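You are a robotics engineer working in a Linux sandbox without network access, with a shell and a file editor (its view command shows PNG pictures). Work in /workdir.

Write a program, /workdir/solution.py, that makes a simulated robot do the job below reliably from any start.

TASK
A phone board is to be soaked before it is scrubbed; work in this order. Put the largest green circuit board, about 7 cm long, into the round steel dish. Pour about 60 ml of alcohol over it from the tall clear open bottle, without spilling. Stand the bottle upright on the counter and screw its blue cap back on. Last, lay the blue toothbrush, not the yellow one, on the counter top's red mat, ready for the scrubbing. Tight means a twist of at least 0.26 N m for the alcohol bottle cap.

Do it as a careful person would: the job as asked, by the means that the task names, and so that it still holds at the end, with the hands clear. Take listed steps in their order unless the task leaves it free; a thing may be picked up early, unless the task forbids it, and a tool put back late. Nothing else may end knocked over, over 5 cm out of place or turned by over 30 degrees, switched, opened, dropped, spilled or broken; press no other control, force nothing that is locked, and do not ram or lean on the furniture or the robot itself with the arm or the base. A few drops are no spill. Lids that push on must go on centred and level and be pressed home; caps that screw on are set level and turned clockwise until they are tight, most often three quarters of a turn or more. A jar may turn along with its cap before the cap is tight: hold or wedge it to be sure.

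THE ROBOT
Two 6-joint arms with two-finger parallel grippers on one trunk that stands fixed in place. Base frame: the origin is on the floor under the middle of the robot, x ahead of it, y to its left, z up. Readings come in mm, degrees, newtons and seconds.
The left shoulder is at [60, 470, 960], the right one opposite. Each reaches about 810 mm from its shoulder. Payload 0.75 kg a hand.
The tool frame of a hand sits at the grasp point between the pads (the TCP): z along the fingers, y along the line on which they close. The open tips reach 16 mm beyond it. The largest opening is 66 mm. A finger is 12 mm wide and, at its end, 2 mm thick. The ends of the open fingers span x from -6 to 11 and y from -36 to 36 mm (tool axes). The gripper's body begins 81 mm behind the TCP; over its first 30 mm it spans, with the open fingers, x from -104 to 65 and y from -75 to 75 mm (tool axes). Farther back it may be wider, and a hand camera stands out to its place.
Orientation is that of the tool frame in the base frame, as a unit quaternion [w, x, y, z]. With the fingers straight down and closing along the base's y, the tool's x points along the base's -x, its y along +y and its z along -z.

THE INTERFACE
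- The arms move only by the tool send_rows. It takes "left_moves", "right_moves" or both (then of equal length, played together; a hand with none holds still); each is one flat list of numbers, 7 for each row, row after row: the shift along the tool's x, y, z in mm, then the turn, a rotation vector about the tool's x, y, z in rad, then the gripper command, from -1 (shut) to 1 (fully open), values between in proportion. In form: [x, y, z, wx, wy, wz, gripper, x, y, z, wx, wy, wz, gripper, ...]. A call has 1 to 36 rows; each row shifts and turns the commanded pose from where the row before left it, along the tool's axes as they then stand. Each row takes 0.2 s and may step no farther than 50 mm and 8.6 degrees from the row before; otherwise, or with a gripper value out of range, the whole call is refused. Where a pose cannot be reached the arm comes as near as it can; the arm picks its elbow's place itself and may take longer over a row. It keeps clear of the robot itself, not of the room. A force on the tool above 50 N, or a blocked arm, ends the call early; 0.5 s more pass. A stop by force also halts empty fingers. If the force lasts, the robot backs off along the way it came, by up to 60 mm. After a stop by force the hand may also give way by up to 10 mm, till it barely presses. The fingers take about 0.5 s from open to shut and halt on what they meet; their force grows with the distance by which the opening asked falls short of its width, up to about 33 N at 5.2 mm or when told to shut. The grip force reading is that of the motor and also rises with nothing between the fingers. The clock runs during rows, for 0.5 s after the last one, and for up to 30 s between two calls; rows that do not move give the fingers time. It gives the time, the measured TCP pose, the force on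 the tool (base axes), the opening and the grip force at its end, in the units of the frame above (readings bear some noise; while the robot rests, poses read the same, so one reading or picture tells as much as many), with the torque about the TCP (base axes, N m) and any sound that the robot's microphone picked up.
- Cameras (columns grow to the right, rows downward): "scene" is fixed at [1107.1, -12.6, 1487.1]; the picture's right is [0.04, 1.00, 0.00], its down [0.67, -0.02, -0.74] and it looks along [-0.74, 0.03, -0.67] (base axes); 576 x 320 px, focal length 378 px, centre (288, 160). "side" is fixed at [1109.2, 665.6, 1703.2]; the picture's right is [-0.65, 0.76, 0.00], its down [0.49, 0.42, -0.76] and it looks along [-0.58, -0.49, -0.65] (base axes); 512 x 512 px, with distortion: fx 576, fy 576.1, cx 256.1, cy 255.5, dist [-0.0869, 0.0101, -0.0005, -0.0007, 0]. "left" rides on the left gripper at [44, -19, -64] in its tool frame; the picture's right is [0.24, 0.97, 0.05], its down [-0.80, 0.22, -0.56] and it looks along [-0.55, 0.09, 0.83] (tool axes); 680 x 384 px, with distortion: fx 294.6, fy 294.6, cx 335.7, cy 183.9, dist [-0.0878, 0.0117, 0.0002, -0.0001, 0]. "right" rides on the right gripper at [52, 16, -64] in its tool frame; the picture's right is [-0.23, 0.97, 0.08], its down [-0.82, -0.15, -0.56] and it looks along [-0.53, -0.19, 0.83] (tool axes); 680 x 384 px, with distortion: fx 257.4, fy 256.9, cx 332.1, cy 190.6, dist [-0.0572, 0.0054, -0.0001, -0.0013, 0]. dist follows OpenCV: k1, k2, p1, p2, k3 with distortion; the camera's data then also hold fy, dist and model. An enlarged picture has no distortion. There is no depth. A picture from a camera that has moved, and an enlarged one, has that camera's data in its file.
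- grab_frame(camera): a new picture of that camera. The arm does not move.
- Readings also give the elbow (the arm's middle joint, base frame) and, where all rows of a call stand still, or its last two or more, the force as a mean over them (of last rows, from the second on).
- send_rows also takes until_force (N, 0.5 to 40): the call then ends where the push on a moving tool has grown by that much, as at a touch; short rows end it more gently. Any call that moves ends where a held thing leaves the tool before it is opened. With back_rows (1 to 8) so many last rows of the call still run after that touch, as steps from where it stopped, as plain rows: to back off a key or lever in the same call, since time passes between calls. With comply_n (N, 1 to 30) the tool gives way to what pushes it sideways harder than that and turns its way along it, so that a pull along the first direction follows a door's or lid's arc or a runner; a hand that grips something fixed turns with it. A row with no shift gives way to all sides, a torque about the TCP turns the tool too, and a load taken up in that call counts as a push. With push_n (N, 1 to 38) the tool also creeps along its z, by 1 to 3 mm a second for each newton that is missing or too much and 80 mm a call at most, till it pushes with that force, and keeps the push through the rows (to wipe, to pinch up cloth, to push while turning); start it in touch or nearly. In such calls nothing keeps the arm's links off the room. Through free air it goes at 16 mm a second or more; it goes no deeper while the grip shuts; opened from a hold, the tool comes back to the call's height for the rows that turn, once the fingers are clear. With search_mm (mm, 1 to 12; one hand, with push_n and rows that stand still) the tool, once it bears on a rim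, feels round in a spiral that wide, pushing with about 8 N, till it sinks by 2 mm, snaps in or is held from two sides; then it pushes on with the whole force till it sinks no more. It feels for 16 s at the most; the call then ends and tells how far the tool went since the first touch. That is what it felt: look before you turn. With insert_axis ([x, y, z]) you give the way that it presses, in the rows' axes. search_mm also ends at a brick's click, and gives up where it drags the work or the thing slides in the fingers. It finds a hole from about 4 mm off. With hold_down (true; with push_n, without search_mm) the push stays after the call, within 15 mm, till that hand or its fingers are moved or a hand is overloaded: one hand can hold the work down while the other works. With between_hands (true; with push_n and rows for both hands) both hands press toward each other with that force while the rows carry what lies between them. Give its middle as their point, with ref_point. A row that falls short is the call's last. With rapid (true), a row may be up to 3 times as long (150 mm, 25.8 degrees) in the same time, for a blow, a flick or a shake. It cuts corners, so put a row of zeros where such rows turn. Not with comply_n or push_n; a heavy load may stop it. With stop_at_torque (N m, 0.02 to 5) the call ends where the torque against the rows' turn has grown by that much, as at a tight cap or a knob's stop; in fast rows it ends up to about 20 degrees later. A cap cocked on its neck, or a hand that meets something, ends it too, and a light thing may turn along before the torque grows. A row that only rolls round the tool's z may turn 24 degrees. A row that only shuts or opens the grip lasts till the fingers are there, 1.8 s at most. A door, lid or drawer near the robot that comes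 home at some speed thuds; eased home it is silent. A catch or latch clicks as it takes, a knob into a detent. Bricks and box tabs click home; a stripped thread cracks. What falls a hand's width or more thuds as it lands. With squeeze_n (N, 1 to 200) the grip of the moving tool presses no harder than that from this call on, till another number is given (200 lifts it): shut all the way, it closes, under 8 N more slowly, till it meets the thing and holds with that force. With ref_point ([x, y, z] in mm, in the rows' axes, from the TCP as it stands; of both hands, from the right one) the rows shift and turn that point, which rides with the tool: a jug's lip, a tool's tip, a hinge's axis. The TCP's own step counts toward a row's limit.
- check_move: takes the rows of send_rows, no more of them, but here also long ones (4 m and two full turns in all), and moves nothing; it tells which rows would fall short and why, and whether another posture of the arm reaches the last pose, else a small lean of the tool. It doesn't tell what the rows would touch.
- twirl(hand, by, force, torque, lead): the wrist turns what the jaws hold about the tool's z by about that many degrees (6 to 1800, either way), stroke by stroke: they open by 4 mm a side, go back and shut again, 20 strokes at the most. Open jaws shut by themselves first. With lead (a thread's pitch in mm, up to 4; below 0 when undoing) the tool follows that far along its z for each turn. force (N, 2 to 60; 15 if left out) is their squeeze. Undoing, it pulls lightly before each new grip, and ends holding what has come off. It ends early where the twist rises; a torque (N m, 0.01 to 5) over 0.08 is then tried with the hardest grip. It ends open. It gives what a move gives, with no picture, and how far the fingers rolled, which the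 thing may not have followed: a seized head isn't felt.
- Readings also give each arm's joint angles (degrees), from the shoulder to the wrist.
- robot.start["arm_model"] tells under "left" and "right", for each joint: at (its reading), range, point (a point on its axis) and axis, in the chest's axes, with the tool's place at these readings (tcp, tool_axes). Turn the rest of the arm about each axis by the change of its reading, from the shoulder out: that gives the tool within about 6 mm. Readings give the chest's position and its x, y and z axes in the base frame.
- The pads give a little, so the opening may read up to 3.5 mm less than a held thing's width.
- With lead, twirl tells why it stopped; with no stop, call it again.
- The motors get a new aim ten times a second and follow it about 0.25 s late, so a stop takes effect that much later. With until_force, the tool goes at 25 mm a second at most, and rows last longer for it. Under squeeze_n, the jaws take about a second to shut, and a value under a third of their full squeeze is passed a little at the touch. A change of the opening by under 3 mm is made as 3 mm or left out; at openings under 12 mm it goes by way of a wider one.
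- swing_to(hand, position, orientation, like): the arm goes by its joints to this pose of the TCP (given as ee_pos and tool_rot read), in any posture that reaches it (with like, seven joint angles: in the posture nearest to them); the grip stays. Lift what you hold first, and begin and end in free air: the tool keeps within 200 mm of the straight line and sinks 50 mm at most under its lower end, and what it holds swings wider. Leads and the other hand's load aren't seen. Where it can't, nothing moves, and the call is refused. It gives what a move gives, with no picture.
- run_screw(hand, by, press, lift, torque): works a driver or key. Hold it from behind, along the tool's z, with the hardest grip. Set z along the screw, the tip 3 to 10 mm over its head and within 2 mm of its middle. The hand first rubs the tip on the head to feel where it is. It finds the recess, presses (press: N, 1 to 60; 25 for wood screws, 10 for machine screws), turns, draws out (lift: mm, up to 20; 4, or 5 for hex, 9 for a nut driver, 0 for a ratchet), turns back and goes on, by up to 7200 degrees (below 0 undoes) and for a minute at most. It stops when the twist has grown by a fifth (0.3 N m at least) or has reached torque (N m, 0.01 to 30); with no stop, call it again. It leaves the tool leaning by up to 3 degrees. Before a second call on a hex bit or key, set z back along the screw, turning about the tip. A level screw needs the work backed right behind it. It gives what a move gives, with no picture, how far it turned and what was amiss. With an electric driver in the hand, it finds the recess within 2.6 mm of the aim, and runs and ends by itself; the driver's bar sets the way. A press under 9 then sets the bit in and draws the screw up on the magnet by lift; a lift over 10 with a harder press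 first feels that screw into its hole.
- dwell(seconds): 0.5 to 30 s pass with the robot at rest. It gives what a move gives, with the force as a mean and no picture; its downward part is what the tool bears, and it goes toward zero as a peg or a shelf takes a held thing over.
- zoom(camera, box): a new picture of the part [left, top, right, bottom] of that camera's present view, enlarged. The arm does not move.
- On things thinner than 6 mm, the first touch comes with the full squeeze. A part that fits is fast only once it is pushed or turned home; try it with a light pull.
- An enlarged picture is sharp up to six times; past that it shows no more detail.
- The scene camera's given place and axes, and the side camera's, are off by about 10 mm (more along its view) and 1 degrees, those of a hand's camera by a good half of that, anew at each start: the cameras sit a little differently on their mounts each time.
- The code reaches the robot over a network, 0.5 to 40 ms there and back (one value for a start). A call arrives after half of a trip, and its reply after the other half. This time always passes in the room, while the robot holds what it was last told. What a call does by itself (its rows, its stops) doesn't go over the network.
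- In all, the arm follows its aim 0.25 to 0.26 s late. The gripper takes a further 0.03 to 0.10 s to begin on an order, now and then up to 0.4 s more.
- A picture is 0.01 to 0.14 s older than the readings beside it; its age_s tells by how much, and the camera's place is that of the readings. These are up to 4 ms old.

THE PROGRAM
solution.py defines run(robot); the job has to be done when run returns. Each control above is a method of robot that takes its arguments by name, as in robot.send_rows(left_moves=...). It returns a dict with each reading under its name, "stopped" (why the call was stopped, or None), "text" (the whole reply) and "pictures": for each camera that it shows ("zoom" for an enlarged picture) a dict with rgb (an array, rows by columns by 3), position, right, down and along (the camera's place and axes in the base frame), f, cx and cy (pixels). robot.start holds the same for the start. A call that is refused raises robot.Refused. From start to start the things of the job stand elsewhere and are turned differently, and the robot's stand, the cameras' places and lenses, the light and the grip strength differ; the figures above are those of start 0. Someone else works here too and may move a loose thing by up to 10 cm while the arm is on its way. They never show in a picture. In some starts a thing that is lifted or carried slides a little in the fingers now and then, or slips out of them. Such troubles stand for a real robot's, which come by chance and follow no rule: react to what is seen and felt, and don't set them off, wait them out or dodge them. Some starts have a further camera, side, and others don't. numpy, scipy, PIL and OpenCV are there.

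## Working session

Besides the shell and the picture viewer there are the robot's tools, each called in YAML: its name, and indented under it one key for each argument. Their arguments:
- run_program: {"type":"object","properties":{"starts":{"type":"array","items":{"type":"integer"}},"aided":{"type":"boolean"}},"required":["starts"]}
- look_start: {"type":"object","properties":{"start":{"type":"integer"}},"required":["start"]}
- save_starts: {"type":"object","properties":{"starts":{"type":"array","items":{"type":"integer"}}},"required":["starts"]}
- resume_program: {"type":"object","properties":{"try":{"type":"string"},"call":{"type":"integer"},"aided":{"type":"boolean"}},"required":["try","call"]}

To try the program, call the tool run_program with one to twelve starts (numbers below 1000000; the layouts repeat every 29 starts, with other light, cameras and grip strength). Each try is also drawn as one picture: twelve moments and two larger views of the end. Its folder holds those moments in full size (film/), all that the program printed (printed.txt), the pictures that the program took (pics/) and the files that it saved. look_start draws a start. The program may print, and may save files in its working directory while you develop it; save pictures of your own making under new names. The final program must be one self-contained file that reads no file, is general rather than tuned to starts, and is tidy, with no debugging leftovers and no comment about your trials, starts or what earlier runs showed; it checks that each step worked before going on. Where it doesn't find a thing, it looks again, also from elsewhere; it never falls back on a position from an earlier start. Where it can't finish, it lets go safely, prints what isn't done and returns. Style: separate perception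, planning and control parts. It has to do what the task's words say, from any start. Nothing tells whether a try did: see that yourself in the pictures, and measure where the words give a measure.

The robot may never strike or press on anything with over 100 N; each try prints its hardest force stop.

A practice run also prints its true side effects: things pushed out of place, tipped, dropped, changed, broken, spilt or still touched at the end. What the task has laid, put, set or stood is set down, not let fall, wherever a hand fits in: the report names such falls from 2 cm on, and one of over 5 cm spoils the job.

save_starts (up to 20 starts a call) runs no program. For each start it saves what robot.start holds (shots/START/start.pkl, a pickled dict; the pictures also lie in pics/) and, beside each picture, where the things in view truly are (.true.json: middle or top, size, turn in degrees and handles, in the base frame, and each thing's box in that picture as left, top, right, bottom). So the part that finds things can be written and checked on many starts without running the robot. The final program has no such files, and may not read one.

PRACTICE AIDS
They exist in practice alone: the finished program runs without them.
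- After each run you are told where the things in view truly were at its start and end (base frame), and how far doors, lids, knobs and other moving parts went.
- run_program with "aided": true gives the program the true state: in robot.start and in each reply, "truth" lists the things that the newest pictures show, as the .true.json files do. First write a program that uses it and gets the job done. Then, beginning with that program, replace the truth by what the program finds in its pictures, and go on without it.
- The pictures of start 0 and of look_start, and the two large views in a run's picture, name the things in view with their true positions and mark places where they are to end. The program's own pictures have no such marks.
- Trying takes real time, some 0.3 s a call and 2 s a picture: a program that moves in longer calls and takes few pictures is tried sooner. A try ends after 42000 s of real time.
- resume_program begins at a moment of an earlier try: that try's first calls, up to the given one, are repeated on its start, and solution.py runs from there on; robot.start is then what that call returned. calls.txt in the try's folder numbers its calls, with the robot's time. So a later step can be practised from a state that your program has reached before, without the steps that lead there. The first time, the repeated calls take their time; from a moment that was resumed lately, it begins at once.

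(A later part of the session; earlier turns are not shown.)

```bash
cd /workdir && ls && ls src dev runs && cat src/10_base.py
```

```text
dev
pics
runs
shots
solution.py
src
start0
tmp
dev:
ba0.py
ba1.py
common.py
design.py
e1.py
e2.py
fing.py
fing2.py
fit0.py
fr.py
fr2.py
hook.py
lib0.py
mont.py
plat.py
res.py
t1.py
t2.py
t3.py
t4.py

runs:
003_start0
004_start0
004_start3
005_start22
006_start22

src:
10_base.py
20_view.py
60_control.py
"""Soak a phone board: board into the dish, alcohol over it, cap on, brush on the mat.

The file has five parts: arm models, perception, planning, control and the job itself.
Lengths are in mm, angles in degrees and poses are 4 x 4 matrices in the base frame.
"""
import itertools
from dataclasses import dataclass, field

import cv2
import numpy as np
from scipy import ndimage, sparse
from scipy.optimize import brentq, least_squares
from scipy.sparse.csgraph import connected_components
from scipy.spatial import cKDTree
from scipy.spatial.transform import Rotation

HANDS = ("left", "right")
UP = np.array([0.0, 0.0, 1.0])


class Trouble(Exception):
    """A step could not be done."""


# ======================================================================================
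# Geometry and arm models
# ======================================================================================

def rot(axis, degrees):
    """Rotation about the x, y or z axis."""
    c, s = np.cos(np.radians(degrees)), np.sin(np.radians(degrees))
    if axis == "x":
        return np.array([[1, 0, 0], [0, c, -s], [0, s, c]])
    if axis == "y":
        return np.array([[c, 0, s], [0, 1, 0], [-s, 0, c]])
    return np.array([[c, -s, 0], [s, c, 0], [0, 0, 1]])


def from_rotvec(degrees):
    return cv2.Rodrigues(np.radians(np.asarray(degrees, float)))[0]


def to_rotvec(matrix):
    return Rotation.from_matrix(matrix).as_rotvec(degrees=True)


def pose(turn=None, place=(0, 0, 0)):
    result = np.eye(4)
    if turn is not None:
        result[:3, :3] = turn
    result[:3, 3] = place
    return result


def inverse(frame):
    return pose(frame[:3, :3].T, -frame[:3, :3].T @ frame[:3, 3])


def apply(frame, points):
    return np.asarray(points, float) @ frame[:3, :3].T + frame[:3, 3]


def shifted(frame, shift):
    return pose(frame[:3, :3], frame[:3, 3] + shift)


def norm(vectors):
    return np.linalg.norm(vectors, axis=-1)


def unit(vectors):
    return vectors / np.maximum(norm(vectors), 1e-9)[..., None]


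def heading(vector):
    return np.degrees(np.arctan2(vector[1], vector[0]))


def wrap(degrees):
    return (degrees + 180) % 360 - 180


def apart(a, b):
    """Distance and angle between two poses."""
    return norm(a[:3, 3] - b[:3, 3]), norm(to_rotvec(a[:3, :3] @ b[:3, :3].T))


def between(a, b, mm, degrees):
    """Evenly spaced poses after a, up to and including b."""
    distance, angle = apart(a, b)
    count = int(max(distance / mm, angle / degrees)) + 1
    turn = to_rotvec(b[:3, :3] @ a[:3, :3].T)
    return [pose(from_rotvec(turn * f) @ a[:3, :3], a[:3, 3] + f * (b[:3, 3] - a[:3, 3]))
            for f in np.arange(1, count + 1) / count]


class ArmModel:
    """Kinematics of one arm. With errors of zero it gives the pose as the motors read it.

    The errors are: joint offsets (6), joint sag per N m (4), the camera's shift and turn
    on its bracket (6), the shoulder's shift (3) and tilt (2), and link lengths (2).
    """

    ERROR_SIZES = np.r_[1, 0.6, 0.6, 3, 3, 3, 0.04, 0.12, 0.15, 0.15, 4, 4, 7, 0.4, 0.4, 0.4,
                        1.5, 1.5, 1.5, 0.1, 0.1, 0.7, 0.7]
    MOVING = [0, 1, 3, 4, 5, 6]
    TOOL_AXES = rot("y", 90)

    def __init__(self, start, hand, errors=None):
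        model = start["arm_model"][hand]
        points = np.array(model["point"])[self.MOVING]
        upper = points[2] - points[1]
        errors = np.zeros(len(self.ERROR_SIZES)) if errors is None else errors
        self.mirror = np.sign(model["axis"][0][2])
        self.limits = np.array(model["range"])[self.MOVING]
        self.crank = np.degrees(np.arccos(unit(upper)[2])) - model["at"][1]
        self.upper = norm(upper) + errors[21]
        self.fore = norm(points[4] - points[2]) + errors[22]
        self.hand = norm(model["tcp"] - points[4])
        self.shoulder = points[1] + np.round(start["chest position"]) + errors[16:19]
        self.tilt = from_rotvec([*errors[19:21], 0])
        self.offset = errors[:6]
        self.sag = np.r_[0, errors[6:10], 0]
        tool = pose(Rotation.from_matrix(np.transpose(model["tool_axes"])).as_matrix(),
                    model["tcp"] + np.round(start["chest position"]))
        self.mount = (inverse(tool) @ picture_pose(start["pictures"][hand])
                      @ pose(from_rotvec(errors[13:16]), errors[10:13]))

    def _drift(self, q):
        """How far each joint truly stands from its reading."""
        upper, fore = np.sin(np.radians([q[1] + self.crank, q[1] + q[2]]))
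        wrist = rot("y", q[1] + q[2] - 90) @ rot("x", q[3])
        weight = np.cross(wrist @ rot("y", q[4])[:, 0], -0.75 * UP)
        elbow = 3.8 * fore + weight[1]
        torque = [0, elbow + 6.1 * upper, elbow, weight @ wrist[:, 0], weight @ wrist[:, 1], 0]
        return self.offset + self.sag * torque

    def links(self, q):
        """Elbow, wrist and tool pose at joint readings q."""
        q = q + self._drift(q)
        plane = self.tilt @ rot("z", self.mirror * q[0])
        elbow = self.shoulder + self.upper * plane @ rot("y", q[1] + self.crank)[:, 2]
        fore = plane @ rot("y", q[1] + q[2] - 90)
        wrist = elbow + self.fore * fore[:, 0]
        turn = (fore @ rot("x", self.mirror * q[3]) @ rot("y", q[4])
                @ rot("x", self.mirror * q[5]) @ self.TOOL_AXES)
        return elbow, wrist, pose(turn, wrist + self.hand * turn[:, 2])

    def tool(self, q):
        return self.links(q)[2]

    def camera(self, q):
        return self.tool(q) @ self.mount

    def postures(self, tool):
        """The joint readings (two wrist postures) that put the tool at this pose."""
        wrist = self.tilt.T @ (tool[:3, 3] - self.hand * tool[:3, 2] - self.shoulder)
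        reach = norm(wrist)
        if not 100 < reach < self.upper + self.fore:
            return []
        a, b = self.upper, self.fore
        bend = np.degrees(np.arccos((reach ** 2 - a * a - b * b) / (2 * a * b)))
        lean = np.degrees(np.arccos(wrist[2] / reach)
                          - np.arccos((a * a + reach ** 2 - b * b) / (2 * a * reach)))
        fore = self.tilt @ rot("z", heading(wrist)) @ rot("y", lean + bend - 90)
        rest = fore.T @ tool[:3, :3] @ self.TOOL_AXES.T
        found = []
        for sign in (1, -1):
            roll = heading([-sign * rest[2, 0], sign * rest[1, 0]])
            pitch = sign * np.degrees(np.arccos(np.clip(rest[0, 0], -1, 1)))
            twist = heading([sign * rest[0, 2], sign * rest[0, 1]])
            q = np.array([self.mirror * heading(wrist), lean - self.crank, bend + self.crank,
                          self.mirror * roll, pitch, self.mirror * twist])
            found.append(q - self._drift(q - self.offset))
        return found

    def slack(self, q):
        """Degrees left to the nearest joint limit; a nearly straight elbow counts as one."""
        return min(np.min(q - self.limits[:, 0]), np.min(self.limits[:, 1] - q), q[2] - 26)

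    def solve(self, tool, near):
        """The allowed posture for this pose that is nearest to another, or None."""
        allowed = [q for q in self.postures(tool) if self.slack(q) > 2]
        return min(allowed, key=lambda q: np.abs(q - near).sum(), default=None)


def picture_pose(picture):
    axes = np.transpose([picture["right"], picture["down"], picture["along"]])
    return pose(Rotation.from_matrix(axes).as_matrix(), picture["position"])


def pointing(azimuth, dip, roll=0.0):
    """Tool orientation: fingers toward an azimuth, dipped below level, rolled about z."""
    return rot("z", azimuth) @ rot("y", 90 + dip) @ rot("z", roll)
```

```bash
cd /workdir && cat src/20_view.py && cat src/60_control.py
```

```text
# ======================================================================================
# Perception: pictures and self-calibration
# ======================================================================================

class View:
    """A picture with the pose of its camera."""

    def __init__(self, picture, frame, hand=None, q=None, gap=0.0):
        self.rgb = picture["rgb"]
        self.size = np.array(self.rgb.shape[1::-1])
        self.focal = np.array([picture["f"], picture.get("fy", picture["f"])])
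        self.centre = np.array([picture["cx"], picture["cy"]]) - 0.5
        self.dist = np.array(picture.get("dist", np.zeros(5)), float)
        self.frame = frame
        self.hand, self.q, self.gap = hand, q, gap

    @property
    def eye(self):
        return self.frame[:3, 3]

    def project(self, points):
        """Pixels of base-frame points; far outside the picture for those out of sight."""
        local = (np.asarray(points, float) - self.eye) @ self.frame[:3, :3]
        depth = np.maximum(local[..., 2], 1e-3)
        x, y = local[..., 0] / depth, local[..., 1] / depth
        k1, k2, p1, p2, k3 = self.dist[:5]
        r2 = np.minimum(x * x + y * y, 6)
        radial = 1 + r2 * (k1 + r2 * (k2 + r2 * k3))
        bent = np.stack([x * radial + 2 * p1 * x * y + p2 * (r2 + 2 * x * x),
                         y * radial + 2 * p2 * x * y + p1 * (r2 + 2 * y * y)], -1)
        return np.where(r2[..., None] < 6, bent * self.focal + self.centre, -1e4)

    def slopes(self, pixels):
        """Undistorted (x / z, y / z) of pixels."""
        matrix = np.r_[np.c_[np.diag(self.focal), self.centre], [[0, 0, 1]]]
        pixels = np.asarray(pixels, float)
        flat = cv2.undistortPointsIter(pixels.reshape(-1, 1, 2), matrix, self.dist, None, None,
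                                       (cv2.TERM_CRITERIA_COUNT, 12, 0))
        return flat.reshape(pixels.shape)

    def rays(self, pixels):
        slopes = self.slopes(pixels)
        return unit(slopes @ self.frame[:3, :2].T + self.frame[:3, 2])


def match_features(views):
    """Features seen in several views, as (view index, feature index, slopes) arrays."""
    sift = cv2.SIFT_create(1500, contrastThreshold=0.012, enable_precise_upscale=True)
    slopes, codes = [], []
    for view in views:
        keys, code = sift.detectAndCompute(cv2.cvtColor(view.rgb, cv2.COLOR_RGB2GRAY), None)
        slopes.append(view.slopes([key.pt for key in keys]) if keys else np.zeros((0, 2)))
        codes.append(np.sqrt(code / code.sum(1, keepdims=True)) if keys else None)
    first = np.cumsum([0] + [len(s) for s in slopes])
    links = [np.zeros((0, 2), int)]
    for i, j in itertools.combinations(range(len(views)), 2):
        if min(len(slopes[i]), len(slopes[j])) < 15:
            continue
        distance = 2 - 2 * codes[i] @ codes[j].T
        best = distance.argmin(1)
        two = np.partition(distance, 1, axis=1)
        a = np.flatnonzero((two[:, 0] < 0.62 * two[:, 1])
                           & (distance.argmin(0)[best] == np.arange(len(best))))
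        b = best[a]
        across = unit(np.cross(views[j].eye - views[i].eye,
                               np.c_[slopes[i][a], np.ones(len(a))] @ views[i].frame[:3, :3].T))
        other = unit(np.c_[slopes[j][b], np.ones(len(b))] @ views[j].frame[:3, :3].T)
        likely = np.abs((across * other).sum(1)) < 0.2
        likely &= norm(slopes[i][a] - slopes[j][b]) > 0.01
        a, b = a[likely], b[likely]
        if len(a) < 15:
            continue
        _, good = cv2.findEssentialMat(slopes[i][a], slopes[j][b], np.eye(3), cv2.USAC_ACCURATE,
                                       0.999, 0.003)
        if good is not None and good.sum() >= 14:
            links.append(np.c_[a + first[i], b + first[j]][good[:, 0] > 0])
    links = np.vstack(links)
    graph = sparse.coo_matrix((np.ones(len(links)), links.T), shape=(first[-1],) * 2)
    track = connected_components(graph, directed=False)[1]
    owner = np.repeat(np.arange(len(views)), np.diff(first))
    count = np.bincount(track)
    distinct = np.bincount(np.unique(np.c_[track, owner], axis=0)[:, 0])
    keep = ((count >= 2) & (count == distinct))[track]
    return owner[keep], np.unique(track[keep], return_inverse=True)[1], np.vstack(slopes)[keep]


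def sum_by(index, values):
    total = np.zeros((index.max() + 1,) + values.shape[1:])
    np.add.at(total, index, values)
    return total


def triangulate(frames, track, slopes):
    """Where the sight lines of each track meet; frames holds one camera pose a sighting."""
    rays = unit(np.einsum("nij,nj->ni", frames[:, :3, :3], np.c_[slopes, np.ones(len(slopes))]))
    across = np.eye(3) - rays[:, :, None] * rays[:, None]
    eyes = frames[:, :3, 3]
    pull = np.einsum("nij,nj->ni", across, eyes) + 1e-4 * (eyes + 500 * rays)
    return np.linalg.solve(sum_by(track, across + 1e-4 * np.eye(3)),
                           sum_by(track, pull)[..., None])[..., 0]


def calibrate(start, views):
    """Find both arms' errors by bundle adjustment of their cameras' pictures.

    Returns the true arm models, the well-fixed feature points and the median miss in pixels.
    """
    owner, track, slopes = match_features(views)
    if len(owner) < 300:
        raise Trouble("the hand cameras see too little to calibrate the arms")
    sizes = ArmModel.ERROR_SIZES
    side = np.array([HANDS.index(view.hand) for view in views])

    def cameras(errors):
        models = [ArmModel(start, hand, e) for hand, e in zip(HANDS, errors)]
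        return np.array([models[s].camera(view.q) for s, view in zip(side, views)])

    errors = np.zeros((2, len(sizes)))
    frames = cameras(errors)
    effect = np.zeros((len(views), 6, 2, len(sizes)))
    for k, step in enumerate(0.01 * np.eye(len(sizes))):
        moved = cameras(errors + step)
        turn = np.radians(to_rotvec(moved[:, :3, :3] @ frames[:, :3, :3].transpose(0, 2, 1)))
        effect[np.arange(len(views)), :, side, k] = 100 * np.c_[(moved - frames)[:, :3, 3], turn]
    effect = effect.reshape(len(views), 6, -1)[owner]
    prior = np.diag(np.tile(sizes ** -2.0, 2))
    focal = np.array([view.focal[0] for view in views])[owner, None]

    for tolerance in np.maximum(30 * 0.72 ** np.arange(22), 0.6):
        if tolerance > 1.5:
            points = triangulate(frames[owner], track, slopes)
        back = frames[owner, :3, :3].transpose(0, 2, 1)
        sight = points[track] - frames[owner, :3, 3]
        local = np.einsum("nij,nj->ni", back, sight)
        depth = np.maximum(local[:, 2:], 60)
        miss = (local[:, :2] / depth - slopes) * focal
        weight = (local[:, 2] > 60) / (1 + (norm(miss) / tolerance) ** 2) / tolerance ** 2
        by_point = (focal / depth)[..., None] * (
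            back[:, :2] - (local[:, :2] / depth)[..., None] * back[:, 2:])
        by_error = np.concatenate([-by_point, np.cross(by_point, sight[:, None])], 2) @ effect
        point_t = weight[:, None, None] * by_point.transpose(0, 2, 1)
        error_t = weight[:, None, None] * by_error.transpose(0, 2, 1)
        spread = np.linalg.inv(sum_by(track, point_t @ by_point) + 1e-6 * np.eye(3))
        pull = sum_by(track, point_t @ miss[..., None])
        mixed = sum_by(track, error_t @ by_point)
        normal = (np.tensordot(error_t, by_error, ([0, 2], [0, 1]))
                  - np.tensordot(mixed @ spread, mixed, ([0, 2], [0, 2])))
        slope = (error_t @ miss[..., None]).sum(0) - (mixed @ spread @ pull).sum(0)
        step = -np.linalg.solve(normal + prior, slope + prior @ errors.reshape(-1, 1))
        errors += step.reshape(2, -1)
        points -= np.clip(spread @ (pull + mixed.transpose(0, 2, 1) @ step), -60, 60)[..., 0]
        frames = cameras(errors)

    sure = (np.bincount(track, norm(miss) < 1) >= 3) & (np.einsum("nii->n", spread) < 25)
    models = {hand: ArmModel(start, hand, e) for hand, e in zip(HANDS, errors)}
    return models, points[sure], float(np.median(norm(miss))), errors, np.sqrt(np.diag(np.linalg.inv(normal+prior)))


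# ======================================================================================
# Control
# ======================================================================================

class Arm:
    """Moves one arm along joint paths, making up for the play in its joints."""

    PLAY = np.array([0.05, 0.9, 0.3, 0.08, 0.12, 0.12])
    WIDEST = 66.0

    def __init__(self, robot, hand):
        self.robot, self.hand = robot, hand
        self.nominal = ArmModel(robot.start, hand)
        self.model = self.nominal
        self.grip = 1.0
        self._note(robot.start)
        self.other = None
        self.bias = np.zeros(6)
        self.forget_aim()

    def _note(self, reply):
        """Take in a reply; the rounded joint angles are sharpened by the position reading."""
        q = np.array(reply[self.hand + "_joint angles"])[ArmModel.MOVING]
        place = self.nominal.tool(q)[:3, 3]
        lever = np.transpose([(self.nominal.tool(q + step)[:3, 3] - place) / 0.1
                              for step in 0.1 * np.eye(6)])
        miss = reply[self.hand + "_ee_pos"] - place
        self.q = q + lever.T @ np.linalg.solve(lever @ lever.T + 10 * np.eye(3), miss)
        self.gap = reply[self.hand + "_finger_gap"]
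        self.reply = reply

    @property
    def tool(self):
        return self.model.tool(self.q)

    def forget_aim(self):
        """After a stop the robot takes the measured pose of each arm as its command."""
        self.aim, self.goal = self.q.copy(), self.q.copy()

    def send(self, aims, **options):
        """Command these joint aims, one a row. Returns why the arm stopped early, or None."""
        for first in range(0, len(aims), 36):
            rows = []
            for aim in aims[first:first + 36]:
                step = inverse(self.nominal.tool(self.aim)) @ self.nominal.tool(aim)
                rows += [*step[:3, 3], *np.radians(to_rotvec(step[:3, :3])), self.grip]
                self.aim = np.array(aim)
            moves = {self.hand + "_moves": [float(value) for value in rows]}
            self._note(self.robot.send_rows(**moves, **options))
            if self.reply["stopped"]:
                self.forget_aim()
                self.other.forget_aim()
                return self.reply["stopped"]
        return None

    def follow(self, path, mm=30, degrees=6, **options):
        """Go through the postures of a path, no farther than mm and degrees in a row."""
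        aims, lead = [], self.aim - self.goal
        for q in path:
            for goal in fine_steps(self.nominal, self.goal, q, mm, degrees):
                change = goal - self.goal
                wanted = self.bias + np.sign(change) * self.PLAY
                lead = lead + (wanted - lead) * np.minimum(np.abs(change) / 0.3, 0.7)
                aims.append(goal + lead)
                self.goal = goal
        return self.send(aims + 2 * aims[-1:], **options)

    def settle(self, mm=1.0, degrees=0.35, tries=10):
        """Nudge the aim until the arm stands at its goal. For use in free air."""
        for _ in range(tries):
            distance, angle = apart(self.tool, self.model.tool(self.goal))
            DBG.append((round(distance,1),round(angle,2)))
            if distance < mm and angle < degrees:
                return True
            before = self.q
            miss = np.clip(self.goal - before, -1.5, 1.5)
            way = np.sign(miss) * (np.abs(miss) > 0.05)
            loose = np.maximum(0.75 * self.PLAY - way * (self.aim - before - self.bias), 0)
            self.send([self.aim + 0.7 * miss + way * np.minimum(loose, 1.5 * self.PLAY)] * 3)
            moved = way * (self.q - before) > 0.15
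            self.bias += 0.6 * moved * (self.aim - self.q - way * self.PLAY - self.bias)
        return False

    def open_to(self, gap, **options):
        self.grip = float(np.clip(2 * gap / self.WIDEST - 1, -1, 1))
        return self.send([self.aim] * 3, **options)

    def _view(self, picture):
        postures = self.nominal.postures(picture_pose(picture) @ inverse(self.nominal.mount))
        q = min(postures, key=lambda p: np.abs(p - self.q).sum(), default=self.q)
        return View(picture, self.model.camera(q), self.hand, q, self.gap)

    def look(self):
        return self._view(self.robot.grab_frame(camera=self.hand)["pictures"][self.hand])

    def zoom(self, points):
        whole = View(self.robot.start["pictures"][self.hand], self.model.camera(self.q))
        reply = self.robot.zoom(camera=self.hand, box=box_around(whole, points))
        return self._view(reply["pictures"]["zoom"])

DBG=[]
def box_around(view, points):
    pixels = view.project(points)
    low = np.clip(pixels.min(0), 0, view.size - 20)
    high = np.clip(pixels.max(0), low + 20, view.size)
    return [int(v) for v in (*low, *high)]

def fine_steps(model, a, b, mm, degrees):
    """Postures after a up to b, so close that the tool steps at most mm and degrees."""
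    count = int(np.abs(b - a).max() / (2 * degrees)) + 1
    while True:
        steps = np.linspace(a, b, count + 1)
        tools = [model.tool(q) for q in steps]
        worst = np.max([np.divide(apart(*pair), (mm, degrees)) for pair in zip(tools, tools[1:])])
        if worst <= 1:
            return list(steps[1:])
        count = int(count * worst) + 1

VIEWPOINTS = [(410, 400, 1160, 30, 50, -160), (590, 370, 1040, 0, 40, 140),
              (380, 80, 1160, 20, 40, 180), (360, 280, 1040, 20, 40, 160),
              (340, 280, 1160, -40, 50, 60), (470, 400, 1040, -20, 40, 0),
              (300, 60, 1160, 0, 70, 60), (520, 290, 1040, -50, 80, -100),
              (310, -20, 1080, -10, 40, 0), (420, 390, 1160, -80, 50, 180),
              (440, 380, 1160, -50, 40, 180), (360, 380, 1160, -20, 50, -140)]
def viewpoints(hand):
    s = 1 if hand == "left" else -1
    return [pose(pointing(s * az, dip, s * roll), [x, s * y, z]) for x, y, z, az, dip, roll in VIEWPOINTS]
def rest_pose(hand):
    s = 1 if hand == "left" else -1
    return pose(pointing(-10 * s, 90), [340, 400 * s, 1090])
```

```bash
cd /workdir && cat dev/hook.py dev/res.py dev/e1.py dev/e2.py dev/t4.py dev/mont.py dev/common.py
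```

```text
import pickle as _pk, os as _os, traceback as _tb
np.set_printoptions(precision=2,suppress=True,linewidth=190,legacy='1.25')
class _Rec:
    def __init__(s,r): s._r=r; s.log=[]; s.start=r.start; s.Refused=r.Refused
    def __getattr__(s,n):
        f=getattr(s._r,n)
        def g(**k):
            try: r=f(**k)
            except s.Refused as e:
                s.log.append((n,k,str(e))); raise
            s.log.append((n,k,r)); return r
        return g
_run=run
def run(robot):
    rec=_Rec(robot)
    try: _run(rec)
    finally: _pk.dump((robot.start,rec.log),open('log.pkl','wb'))
def ball(c,r): return np.array(c)+r*np.vstack([np.eye(3),-np.eye(3)])
def go(a,T,**k):
    q=a.model.solve(T,a.q); assert q is not None,T; s=a.follow([q],**k)
    if s: print('STOP',s)
def line(a,T,mm=15,degrees=4,**k):
    q=a.goal; P=[]
    for t in between(a.model.tool(a.goal),T,10,4):
        q=a.model.solve(t,q); assert q is not None,t; P.append(q)
    s=a.follow(P,mm,degrees,**k)
    if s: print('STOP',s)
def fine(a,**k):
    DBG.clear(); a.settle(**k); print('settle',DBG)
def swing(a,q):
    T0=a.nominal.tool(q)
    a._note(a.robot.swing_to(hand=a.hand,position=T0[:3,3].tolist(),orientation=Rotation.from_matrix(T0[:3,:3]).as_quat(scalar_first=True).tolist(),like=np.insert(q,2,0).tolist())); a.aim=q.copy(); a.goal=q.copy()
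SAVED=[]
def keep(name,v,**k):
    SAVED.append(dict(name=name,rgb=v.rgb,frame=v.frame,f=v.focal[0],fy=v.focal[1],cx=v.centre[0]+.5,cy=v.centre[1]+.5,dist=v.dist,hand=v.hand,q=v.q,gap=v.gap,**k)); _pk.dump(SAVED,open('views.pkl','wb'))
def tru(robot,n):
    r=robot.grab_frame(camera='scene'); return [o for o in r['truth'] if o['name'] in n]
def spy(a,target,az,el,dist):
    best=None
    for roll in range(0,360,15):
        for off in (18,):
            C=pose(pointing(az,el,roll),np.array(target)-dist*pointing(az,el)[:,2])@pose(rot('x',-off)); T=C@inverse(a.model.mount)
            q=a.model.solve(T,a.q)
            if q is None or abs(q[4])<15: continue
            c=np.abs(q-a.q).sum()-3*T[2,3]
            if best is None or c<best[0]: best=(c,q)
    print('spy',best[1]); a.follow([best[1]]); a.send([a.aim]*3)
def resume(robot,run0,sync=HANDS):
    st=_pk.load(open(run0+'/log.pkl','rb'))[0]; now=robot.dwell(seconds=0.5); robot.start={**st,**{k:v for k,v in now.items() if k not in('pictures','truth')}}
    arms={h:Arm(robot,h) for h in HANDS}; L,R=arms['left'],arms['right']; L.other=R; R.other=L
    for h,e in zip(HANDS,np.load(run0+'/err.npy')):
        arms[h].model=ArmModel(st,h,e)
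        if h in sync: swing(arms[h],arms[h].q)
    return L,R,{o['name']:o for o in st['truth']}
def ball(c,r): return np.array(c)+r*np.vstack([np.eye(3),-np.eye(3)])
def run(robot):
    arms={h:Arm(robot,h) for h in HANDS}; L,R=arms['left'],arms['right']
    def go(a,T,**k):
        q=a.model.solve(T,a.q); assert q is not None,T; s=a.follow([q],**k)
        if s: print('STOP',s)
    def fine(a):
        DBG.clear(); a.settle(); print('settle',DBG)
    for h in HANDS: go(arms[h],rest_pose(h))
    V=[]
    for h in HANDS:
        for T in viewpoints(h):
            go(arms[h],T); V.append(arms[h].look())
        go(arms[h],rest_pose(h))
    M,X,med,e,sd=calibrate(robot.start,V); print(e,sd.reshape(2,-1),med,len(X)); _pk.dump((M,X,V),open('cal.pkl','wb')) if 0 else np.save('err.npy',e)
    for h in HANDS: arms[h].model=M[h]
    T={o['name']:o for o in robot.start['truth']}; z=T['repair counter']['top'][2]
    print('zhist',np.histogram(X[:,2]-z,np.arange(-4,9))[0])
    # touch the counter
    b=np.array(T['donor board']['centre'])
    for a,p in ((L,[b[0]+20,b[1]+75]),(R,np.array(T['alcohol bottle cap']['centre'][:2])+[-25,-62])):
        go(a,pose(pointing(0,90),[*p,z+260]))
        a.open_to(0); print('gap',a.gap); a.look()
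        go(a,pose(pointing(-20,90),[*p,z+200]))
        for zz in (150,100,60,26): go(a,pose(pointing(-20,90),[*p,z+zz]),mm=15)
        fine(a); a.look()
        for zz in range(23,0,-3):
            go(a,pose(pointing(-20,90),[*p,z+zz])); print(zz,a.tool[:3,3]-[*p,z],a.model.tool(a.aim)[2,3]-z,a.reply[a.hand+'_ft_force'])
        for zz in (30,100,150,200,260): go(a,pose(pointing(-20,90),[*p,z+zz]),mm=15); fine(a)
        for g in (20,33,50,66): a.open_to(g); print(g,a.gap)
        go(a,rest_pose(a.hand))
    # pictures of the left hand
    for roll in (0,90):
        go(L,pose(pointing(0,90,roll),[400,110,980])); fine(L)
        C=pose(np.array([[1,0,0],[0,0,1],[0,-1,0.]]),[400,-200,1080])
        q=R.model.solve(C@pose(rot('z',180))@inverse(R.model.mount),R.q); print(q)
        R.follow([q]); fine(R); v=R.zoom(ball([400,110,1070],130))
        _pk.dump((v.rgb,v.frame,v.focal,v.centre,L.tool),open('hand%d.pkl'%roll,'wb'))
    print(R.q)
    T0=R.nominal.tool(R.nominal.solve(rest_pose('right'),np.array([0,0,90,0,90,0])))
    r=robot.swing_to(hand='right',position=T0[:3,3].tolist(),orientation=Rotation.from_matrix(T0[:3,:3]).as_quat(scalar_first=True).tolist(),like=[0,0,0,90,0,90,0]); print(T0,r['text'])
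def run(robot):
    L,R,T=resume(robot,'/workdir/runs/005_start22'); z=T['repair counter']['top'][2]+2
    B=np.r_[T['alcohol bottle']['centre'][:2],z]; D=np.r_[T['steel wash dish']['centre'][:2],z]
    for az,el,d in ((60,60,270),(30,45,260),(100,45,260),(90,20,260)):
        spy(R,B+74*UP,az,el,d); keep('bottle',R.zoom(ball(B+74*UP,80)))
    keep('neck',R.zoom(ball(B+130*UP,28))); keep('foot',R.zoom(ball(B+20*UP,35)))
    go(R,rest_pose('right'))
    G=pose(pointing(-85,15),B+75*UP); A=shifted(G,-60*pointing(-85,0)[:,2])
    q=L.model.solve(shifted(A,150*UP),L.q); print(q); L.follow([q]); print(L.q)
    line(L,A); fine(L); keep('pre',L.look())
    line(L,G,mm=8); fine(L); keep('at',L.look())
    L.open_to(0,squeeze_n=25); print(L.reply['text']); print(tru(robot,['alcohol bottle']))
    line(L,shifted(G,70*UP)); fine(L); keep('held',L.look()); print(L.tool,tru(robot,['alcohol bottle']))
import pickle,sys
exec(open('/workdir/src/10_base.py').read())
np.set_printoptions(precision=2,suppress=True,linewidth=190,legacy='1.25',floatmode='fixed',sign=' ')
st,log=pickle.load(open(sys.argv[1]+'/log.pkl','rb')); h=sys.argv[2]; lo,hi=int(sys.argv[3]),int(sys.argv[4])
def rp(r):
    return pose(Rotation.from_quat(r[h+'_tool_rot'],scalar_first=True).as_matrix(),r[h+'_ee_pos'])
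m=ArmModel(pickle.load(open('/workdir/shots/0/start.pkl','rb')),h); C=rp(st)
for i,(n,k,r) in enumerate(log,1):
    if isinstance(r,str) or h+'_ee_pos' not in r: continue
    if n=='swing_to' and k['hand']==h: C=pose(Rotation.from_quat(k['orientation'],scalar_first=True).as_matrix(),k['position'])
    elif n=='send_rows' and h+'_moves' in k:
        for row in np.reshape(k[h+'_moves'],(-1,7)): C=C@pose(from_rotvec(np.degrees(row[3:6])),row[:3])
    elif n!='dwell': continue
    if r['stopped']: C=rp(r)
    q=np.array(r[h+'_joint angles'])[m.MOVING]; a=min(m.postures(C),key=lambda x:abs(x-q).sum(),default=q)
    extra=[l for l in r['text'].split('\n') if not l.startswith(('t:','left_','right_','chest','left joints','right joints','stops so'))]
    if lo<=i<=hi: print(i,'aim',a[:5],'lead',a-q,(C-rp(r))[:3,3].round(1),r[h+'_ft_force'],*extra)
import sys,cv2,numpy as np,os
# usage: mont.py cols scale files...
cols=int(sys.argv[1]); sc=float(sys.argv[2]); fs=sys.argv[3:]
ims=[]
for f in fs:
    im=cv2.imread(f)
    if sc!=1: im=cv2.resize(im,None,fx=sc,fy=sc,interpolation=cv2.INTER_AREA if sc<1 else cv2.INTER_CUBIC)
    cv2.putText(im,os.path.basename(f)[:-4],(4,14),0,0.45,(0,255,255),1)
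    ims.append(im)
H=max(i.shape[0] for i in ims); W=max(i.shape[1] for i in ims)
rows=(len(ims)+cols-1)//cols
M=np.zeros((rows*H,cols*W,3),np.uint8)
for k,i in enumerate(ims):
    M[(k//cols)*H:(k//cols)*H+i.shape[0],(k%cols)*W:(k%cols)*W+i.shape[1]]=i
cv2.imwrite('/workdir/tmp/m.png',M)
import json,pickle,glob,numpy as np
def truth(s):
    T={}
    for f in glob.glob(f'/workdir/shots/{s}/pics/*.true.json'):
        for o in json.load(open(f))['things']:
            T.setdefault(o['name'],o)
    return T
def start(s):
    return pickle.load(open(f'/workdir/shots/{s}/start.pkl','rb'))
```

View /workdir/start0/pics/000_side.png

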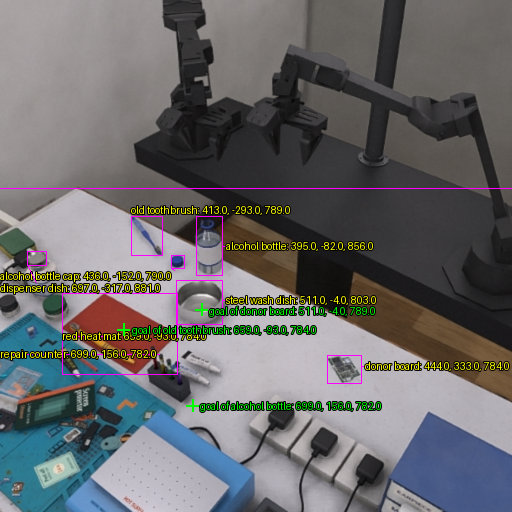

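```bash
cd /workdir && ls runs/006_start22 runs/006_start22/pics runs/005_start22/pics && cat runs/006_start22/printed.txt | head -40
```

```text
runs/005_start22/pics:
000_left.json
000_left.png
000_right.json
000_right.png
000_scene.json
000_scene.png
000_side.json
000_side.png
006_left.json
006_left.png
008_left.json
008_left.png
011_left.json
011_left.png
013_left.json
013_left.png
016_left.json
016_left.png
018_left.json
018_left.png
021_left.json
021_left.png
023_left.json
023_left.png
026_left.json
026_left.png
029_left.json
029_left.png
031_left.json
031_left.png
033_left.json
033_left.png
038_right.json
038_right.png
040_right.json
040_right.png
043_right.json
043_right.png
045_right.json
045_right.png
048_right.json
048_right.png
050_right.json
050_right.png
053_right.json
053_right.png
055_right.json
055_right.png
058_right.json
058_right.png
061_right.json
061_right.png
063_right.json
063_right.png
065_right.json
065_right.png
071_left.json
071_left.png
079_left.json
079_left.png
122_right.json
122_right.png
133_right.json
133_right.png
195_zoom.json
195_zoom.png
205_zoom.json
205_zoom.png

runs/006_start22:
calls.txt
film
film.png
log.pkl
pics
printed.txt
solution.py
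views.pkl

runs/006_start22/pics:
075_zoom.json
075_zoom.png
078_zoom.json
078_zoom.png
082_zoom.json
082_zoom.png
085_zoom.json
085_zoom.png
086_zoom.json
086_zoom.png
087_zoom.json
087_zoom.png
099_left.json
099_left.png
102_left.json
102_left.png
104_scene.json
104_scene.png
111_left.json
111_left.png
112_scene.json
112_scene.png
spy [29.2   7.09 90.34 28.55 73.73  1.6 ]
spy [ 56.6   -5.75 110.62 -10.65  50.42  13.28]
spy [ 23.68  14.24  85.18  26.84  78.49 -99.41]
spy [   5.44   19.33  105.04   56.86   77.81 -103.68]
[  44.03   27.83   91.13  100.76   40.07 -115.35]
[  43.98   29.01   91.5   100.2    39.99 -115.  ]
settle [(17.3, 2.04), (14.3, 1.18), (14.0, 1.25), (6.2, 0.63), (2.3, 0.42), (0.8, 0.17)]
settle [(1.1, 0.1), (0.9, 0.11)]
t: 155.0
left_ee_pos: [408.2, -96.1, 848.5]
left_tool_rot: [0.44, 0.528, 0.595, -0.416]
left_ft_force: [-7.1, 10.4, 7.2]
left_mean force: [-7.62, 9.95, 6.95]
left_wrist_torque: [0.08, -0.05, -0.07]
left_finger_gap: 53.5
left_finger_force: 21.1
left_joint angles: [48.5, 52.0, 0.0, 78.8, 118.0, 40.6, -134.4]
left_elbow: [241.1, 266.1, 1097.9]
right_ee_pos: [342.7, -399.4, 1082.0]
right_tool_rot: [-0.006, -0.089, 0.996, 0.001]
right_ft_force: [0.8, -1.0, -8.2]
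right_mean force: [1.14, -0.52, -8.88]
right_wrist_torque: [0.17, -0.33, 0.01]
right_finger_gap: 66.0
right_finger_force: 0.1
right_joint angles: [13.8, -12.3, 0.0, 99.3, 0.3, 93.8, 3.6]
right_elbow: [55.1, -470.9, 1266.0]
left joints allow a turn about the tool's z of: [40.0, -310.0]
chest position: [0.0, -0.0, 959.9]
chest axes: [[1.0, 0.0, 0.0], [0.0, 1.0, 0.0], [0.0, 0.0, 1.0]]
[{'name': 'alcohol bottle', 'centre': [409.0, -97.0, 850.0], 'size': [58.0, 58.0, 148.0], 'yaw': 88.0, 'tilt': 0, 'foot_top_z': [776.0, 924.0]}]
settle [(13.9, 1.4), (5.1, 0.59), (4.0, 0.55), (2.0, 0.45), (0.7, 0.4), (0.5, 0.22)]
[[ -0.02   1.     0.09 409.39]
 [  0.26   0.09  -0.96 -96.99]
 [ -0.97   0.    -0.26 923.34]
 [  0.     0.     0.     1.  ]] [{'name': 'alcohol bottle', 'centre': [410.0, -97.0, 921.0], 'size': [58.0, 58.0, 148.0], 'yaw': 88.0, 'tilt': 0, 'foot_top_z': [846.0, 995.0]}]
```

```bash
cd /workdir && python dev/mont.py 2 1 runs/006_start22/pics/075_zoom.png runs/006_start22/pics/078_zoom.png runs/006_start22/pics/085_zoom.png runs/006_start22/pics/086_zoom.png runs/006_start22/pics/087_zoom.png runs/006_start22/pics/099_left.png runs/006_start22/pics/102_left.png runs/006_start22/pics/111_left.png
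```

```text
(no output)
```

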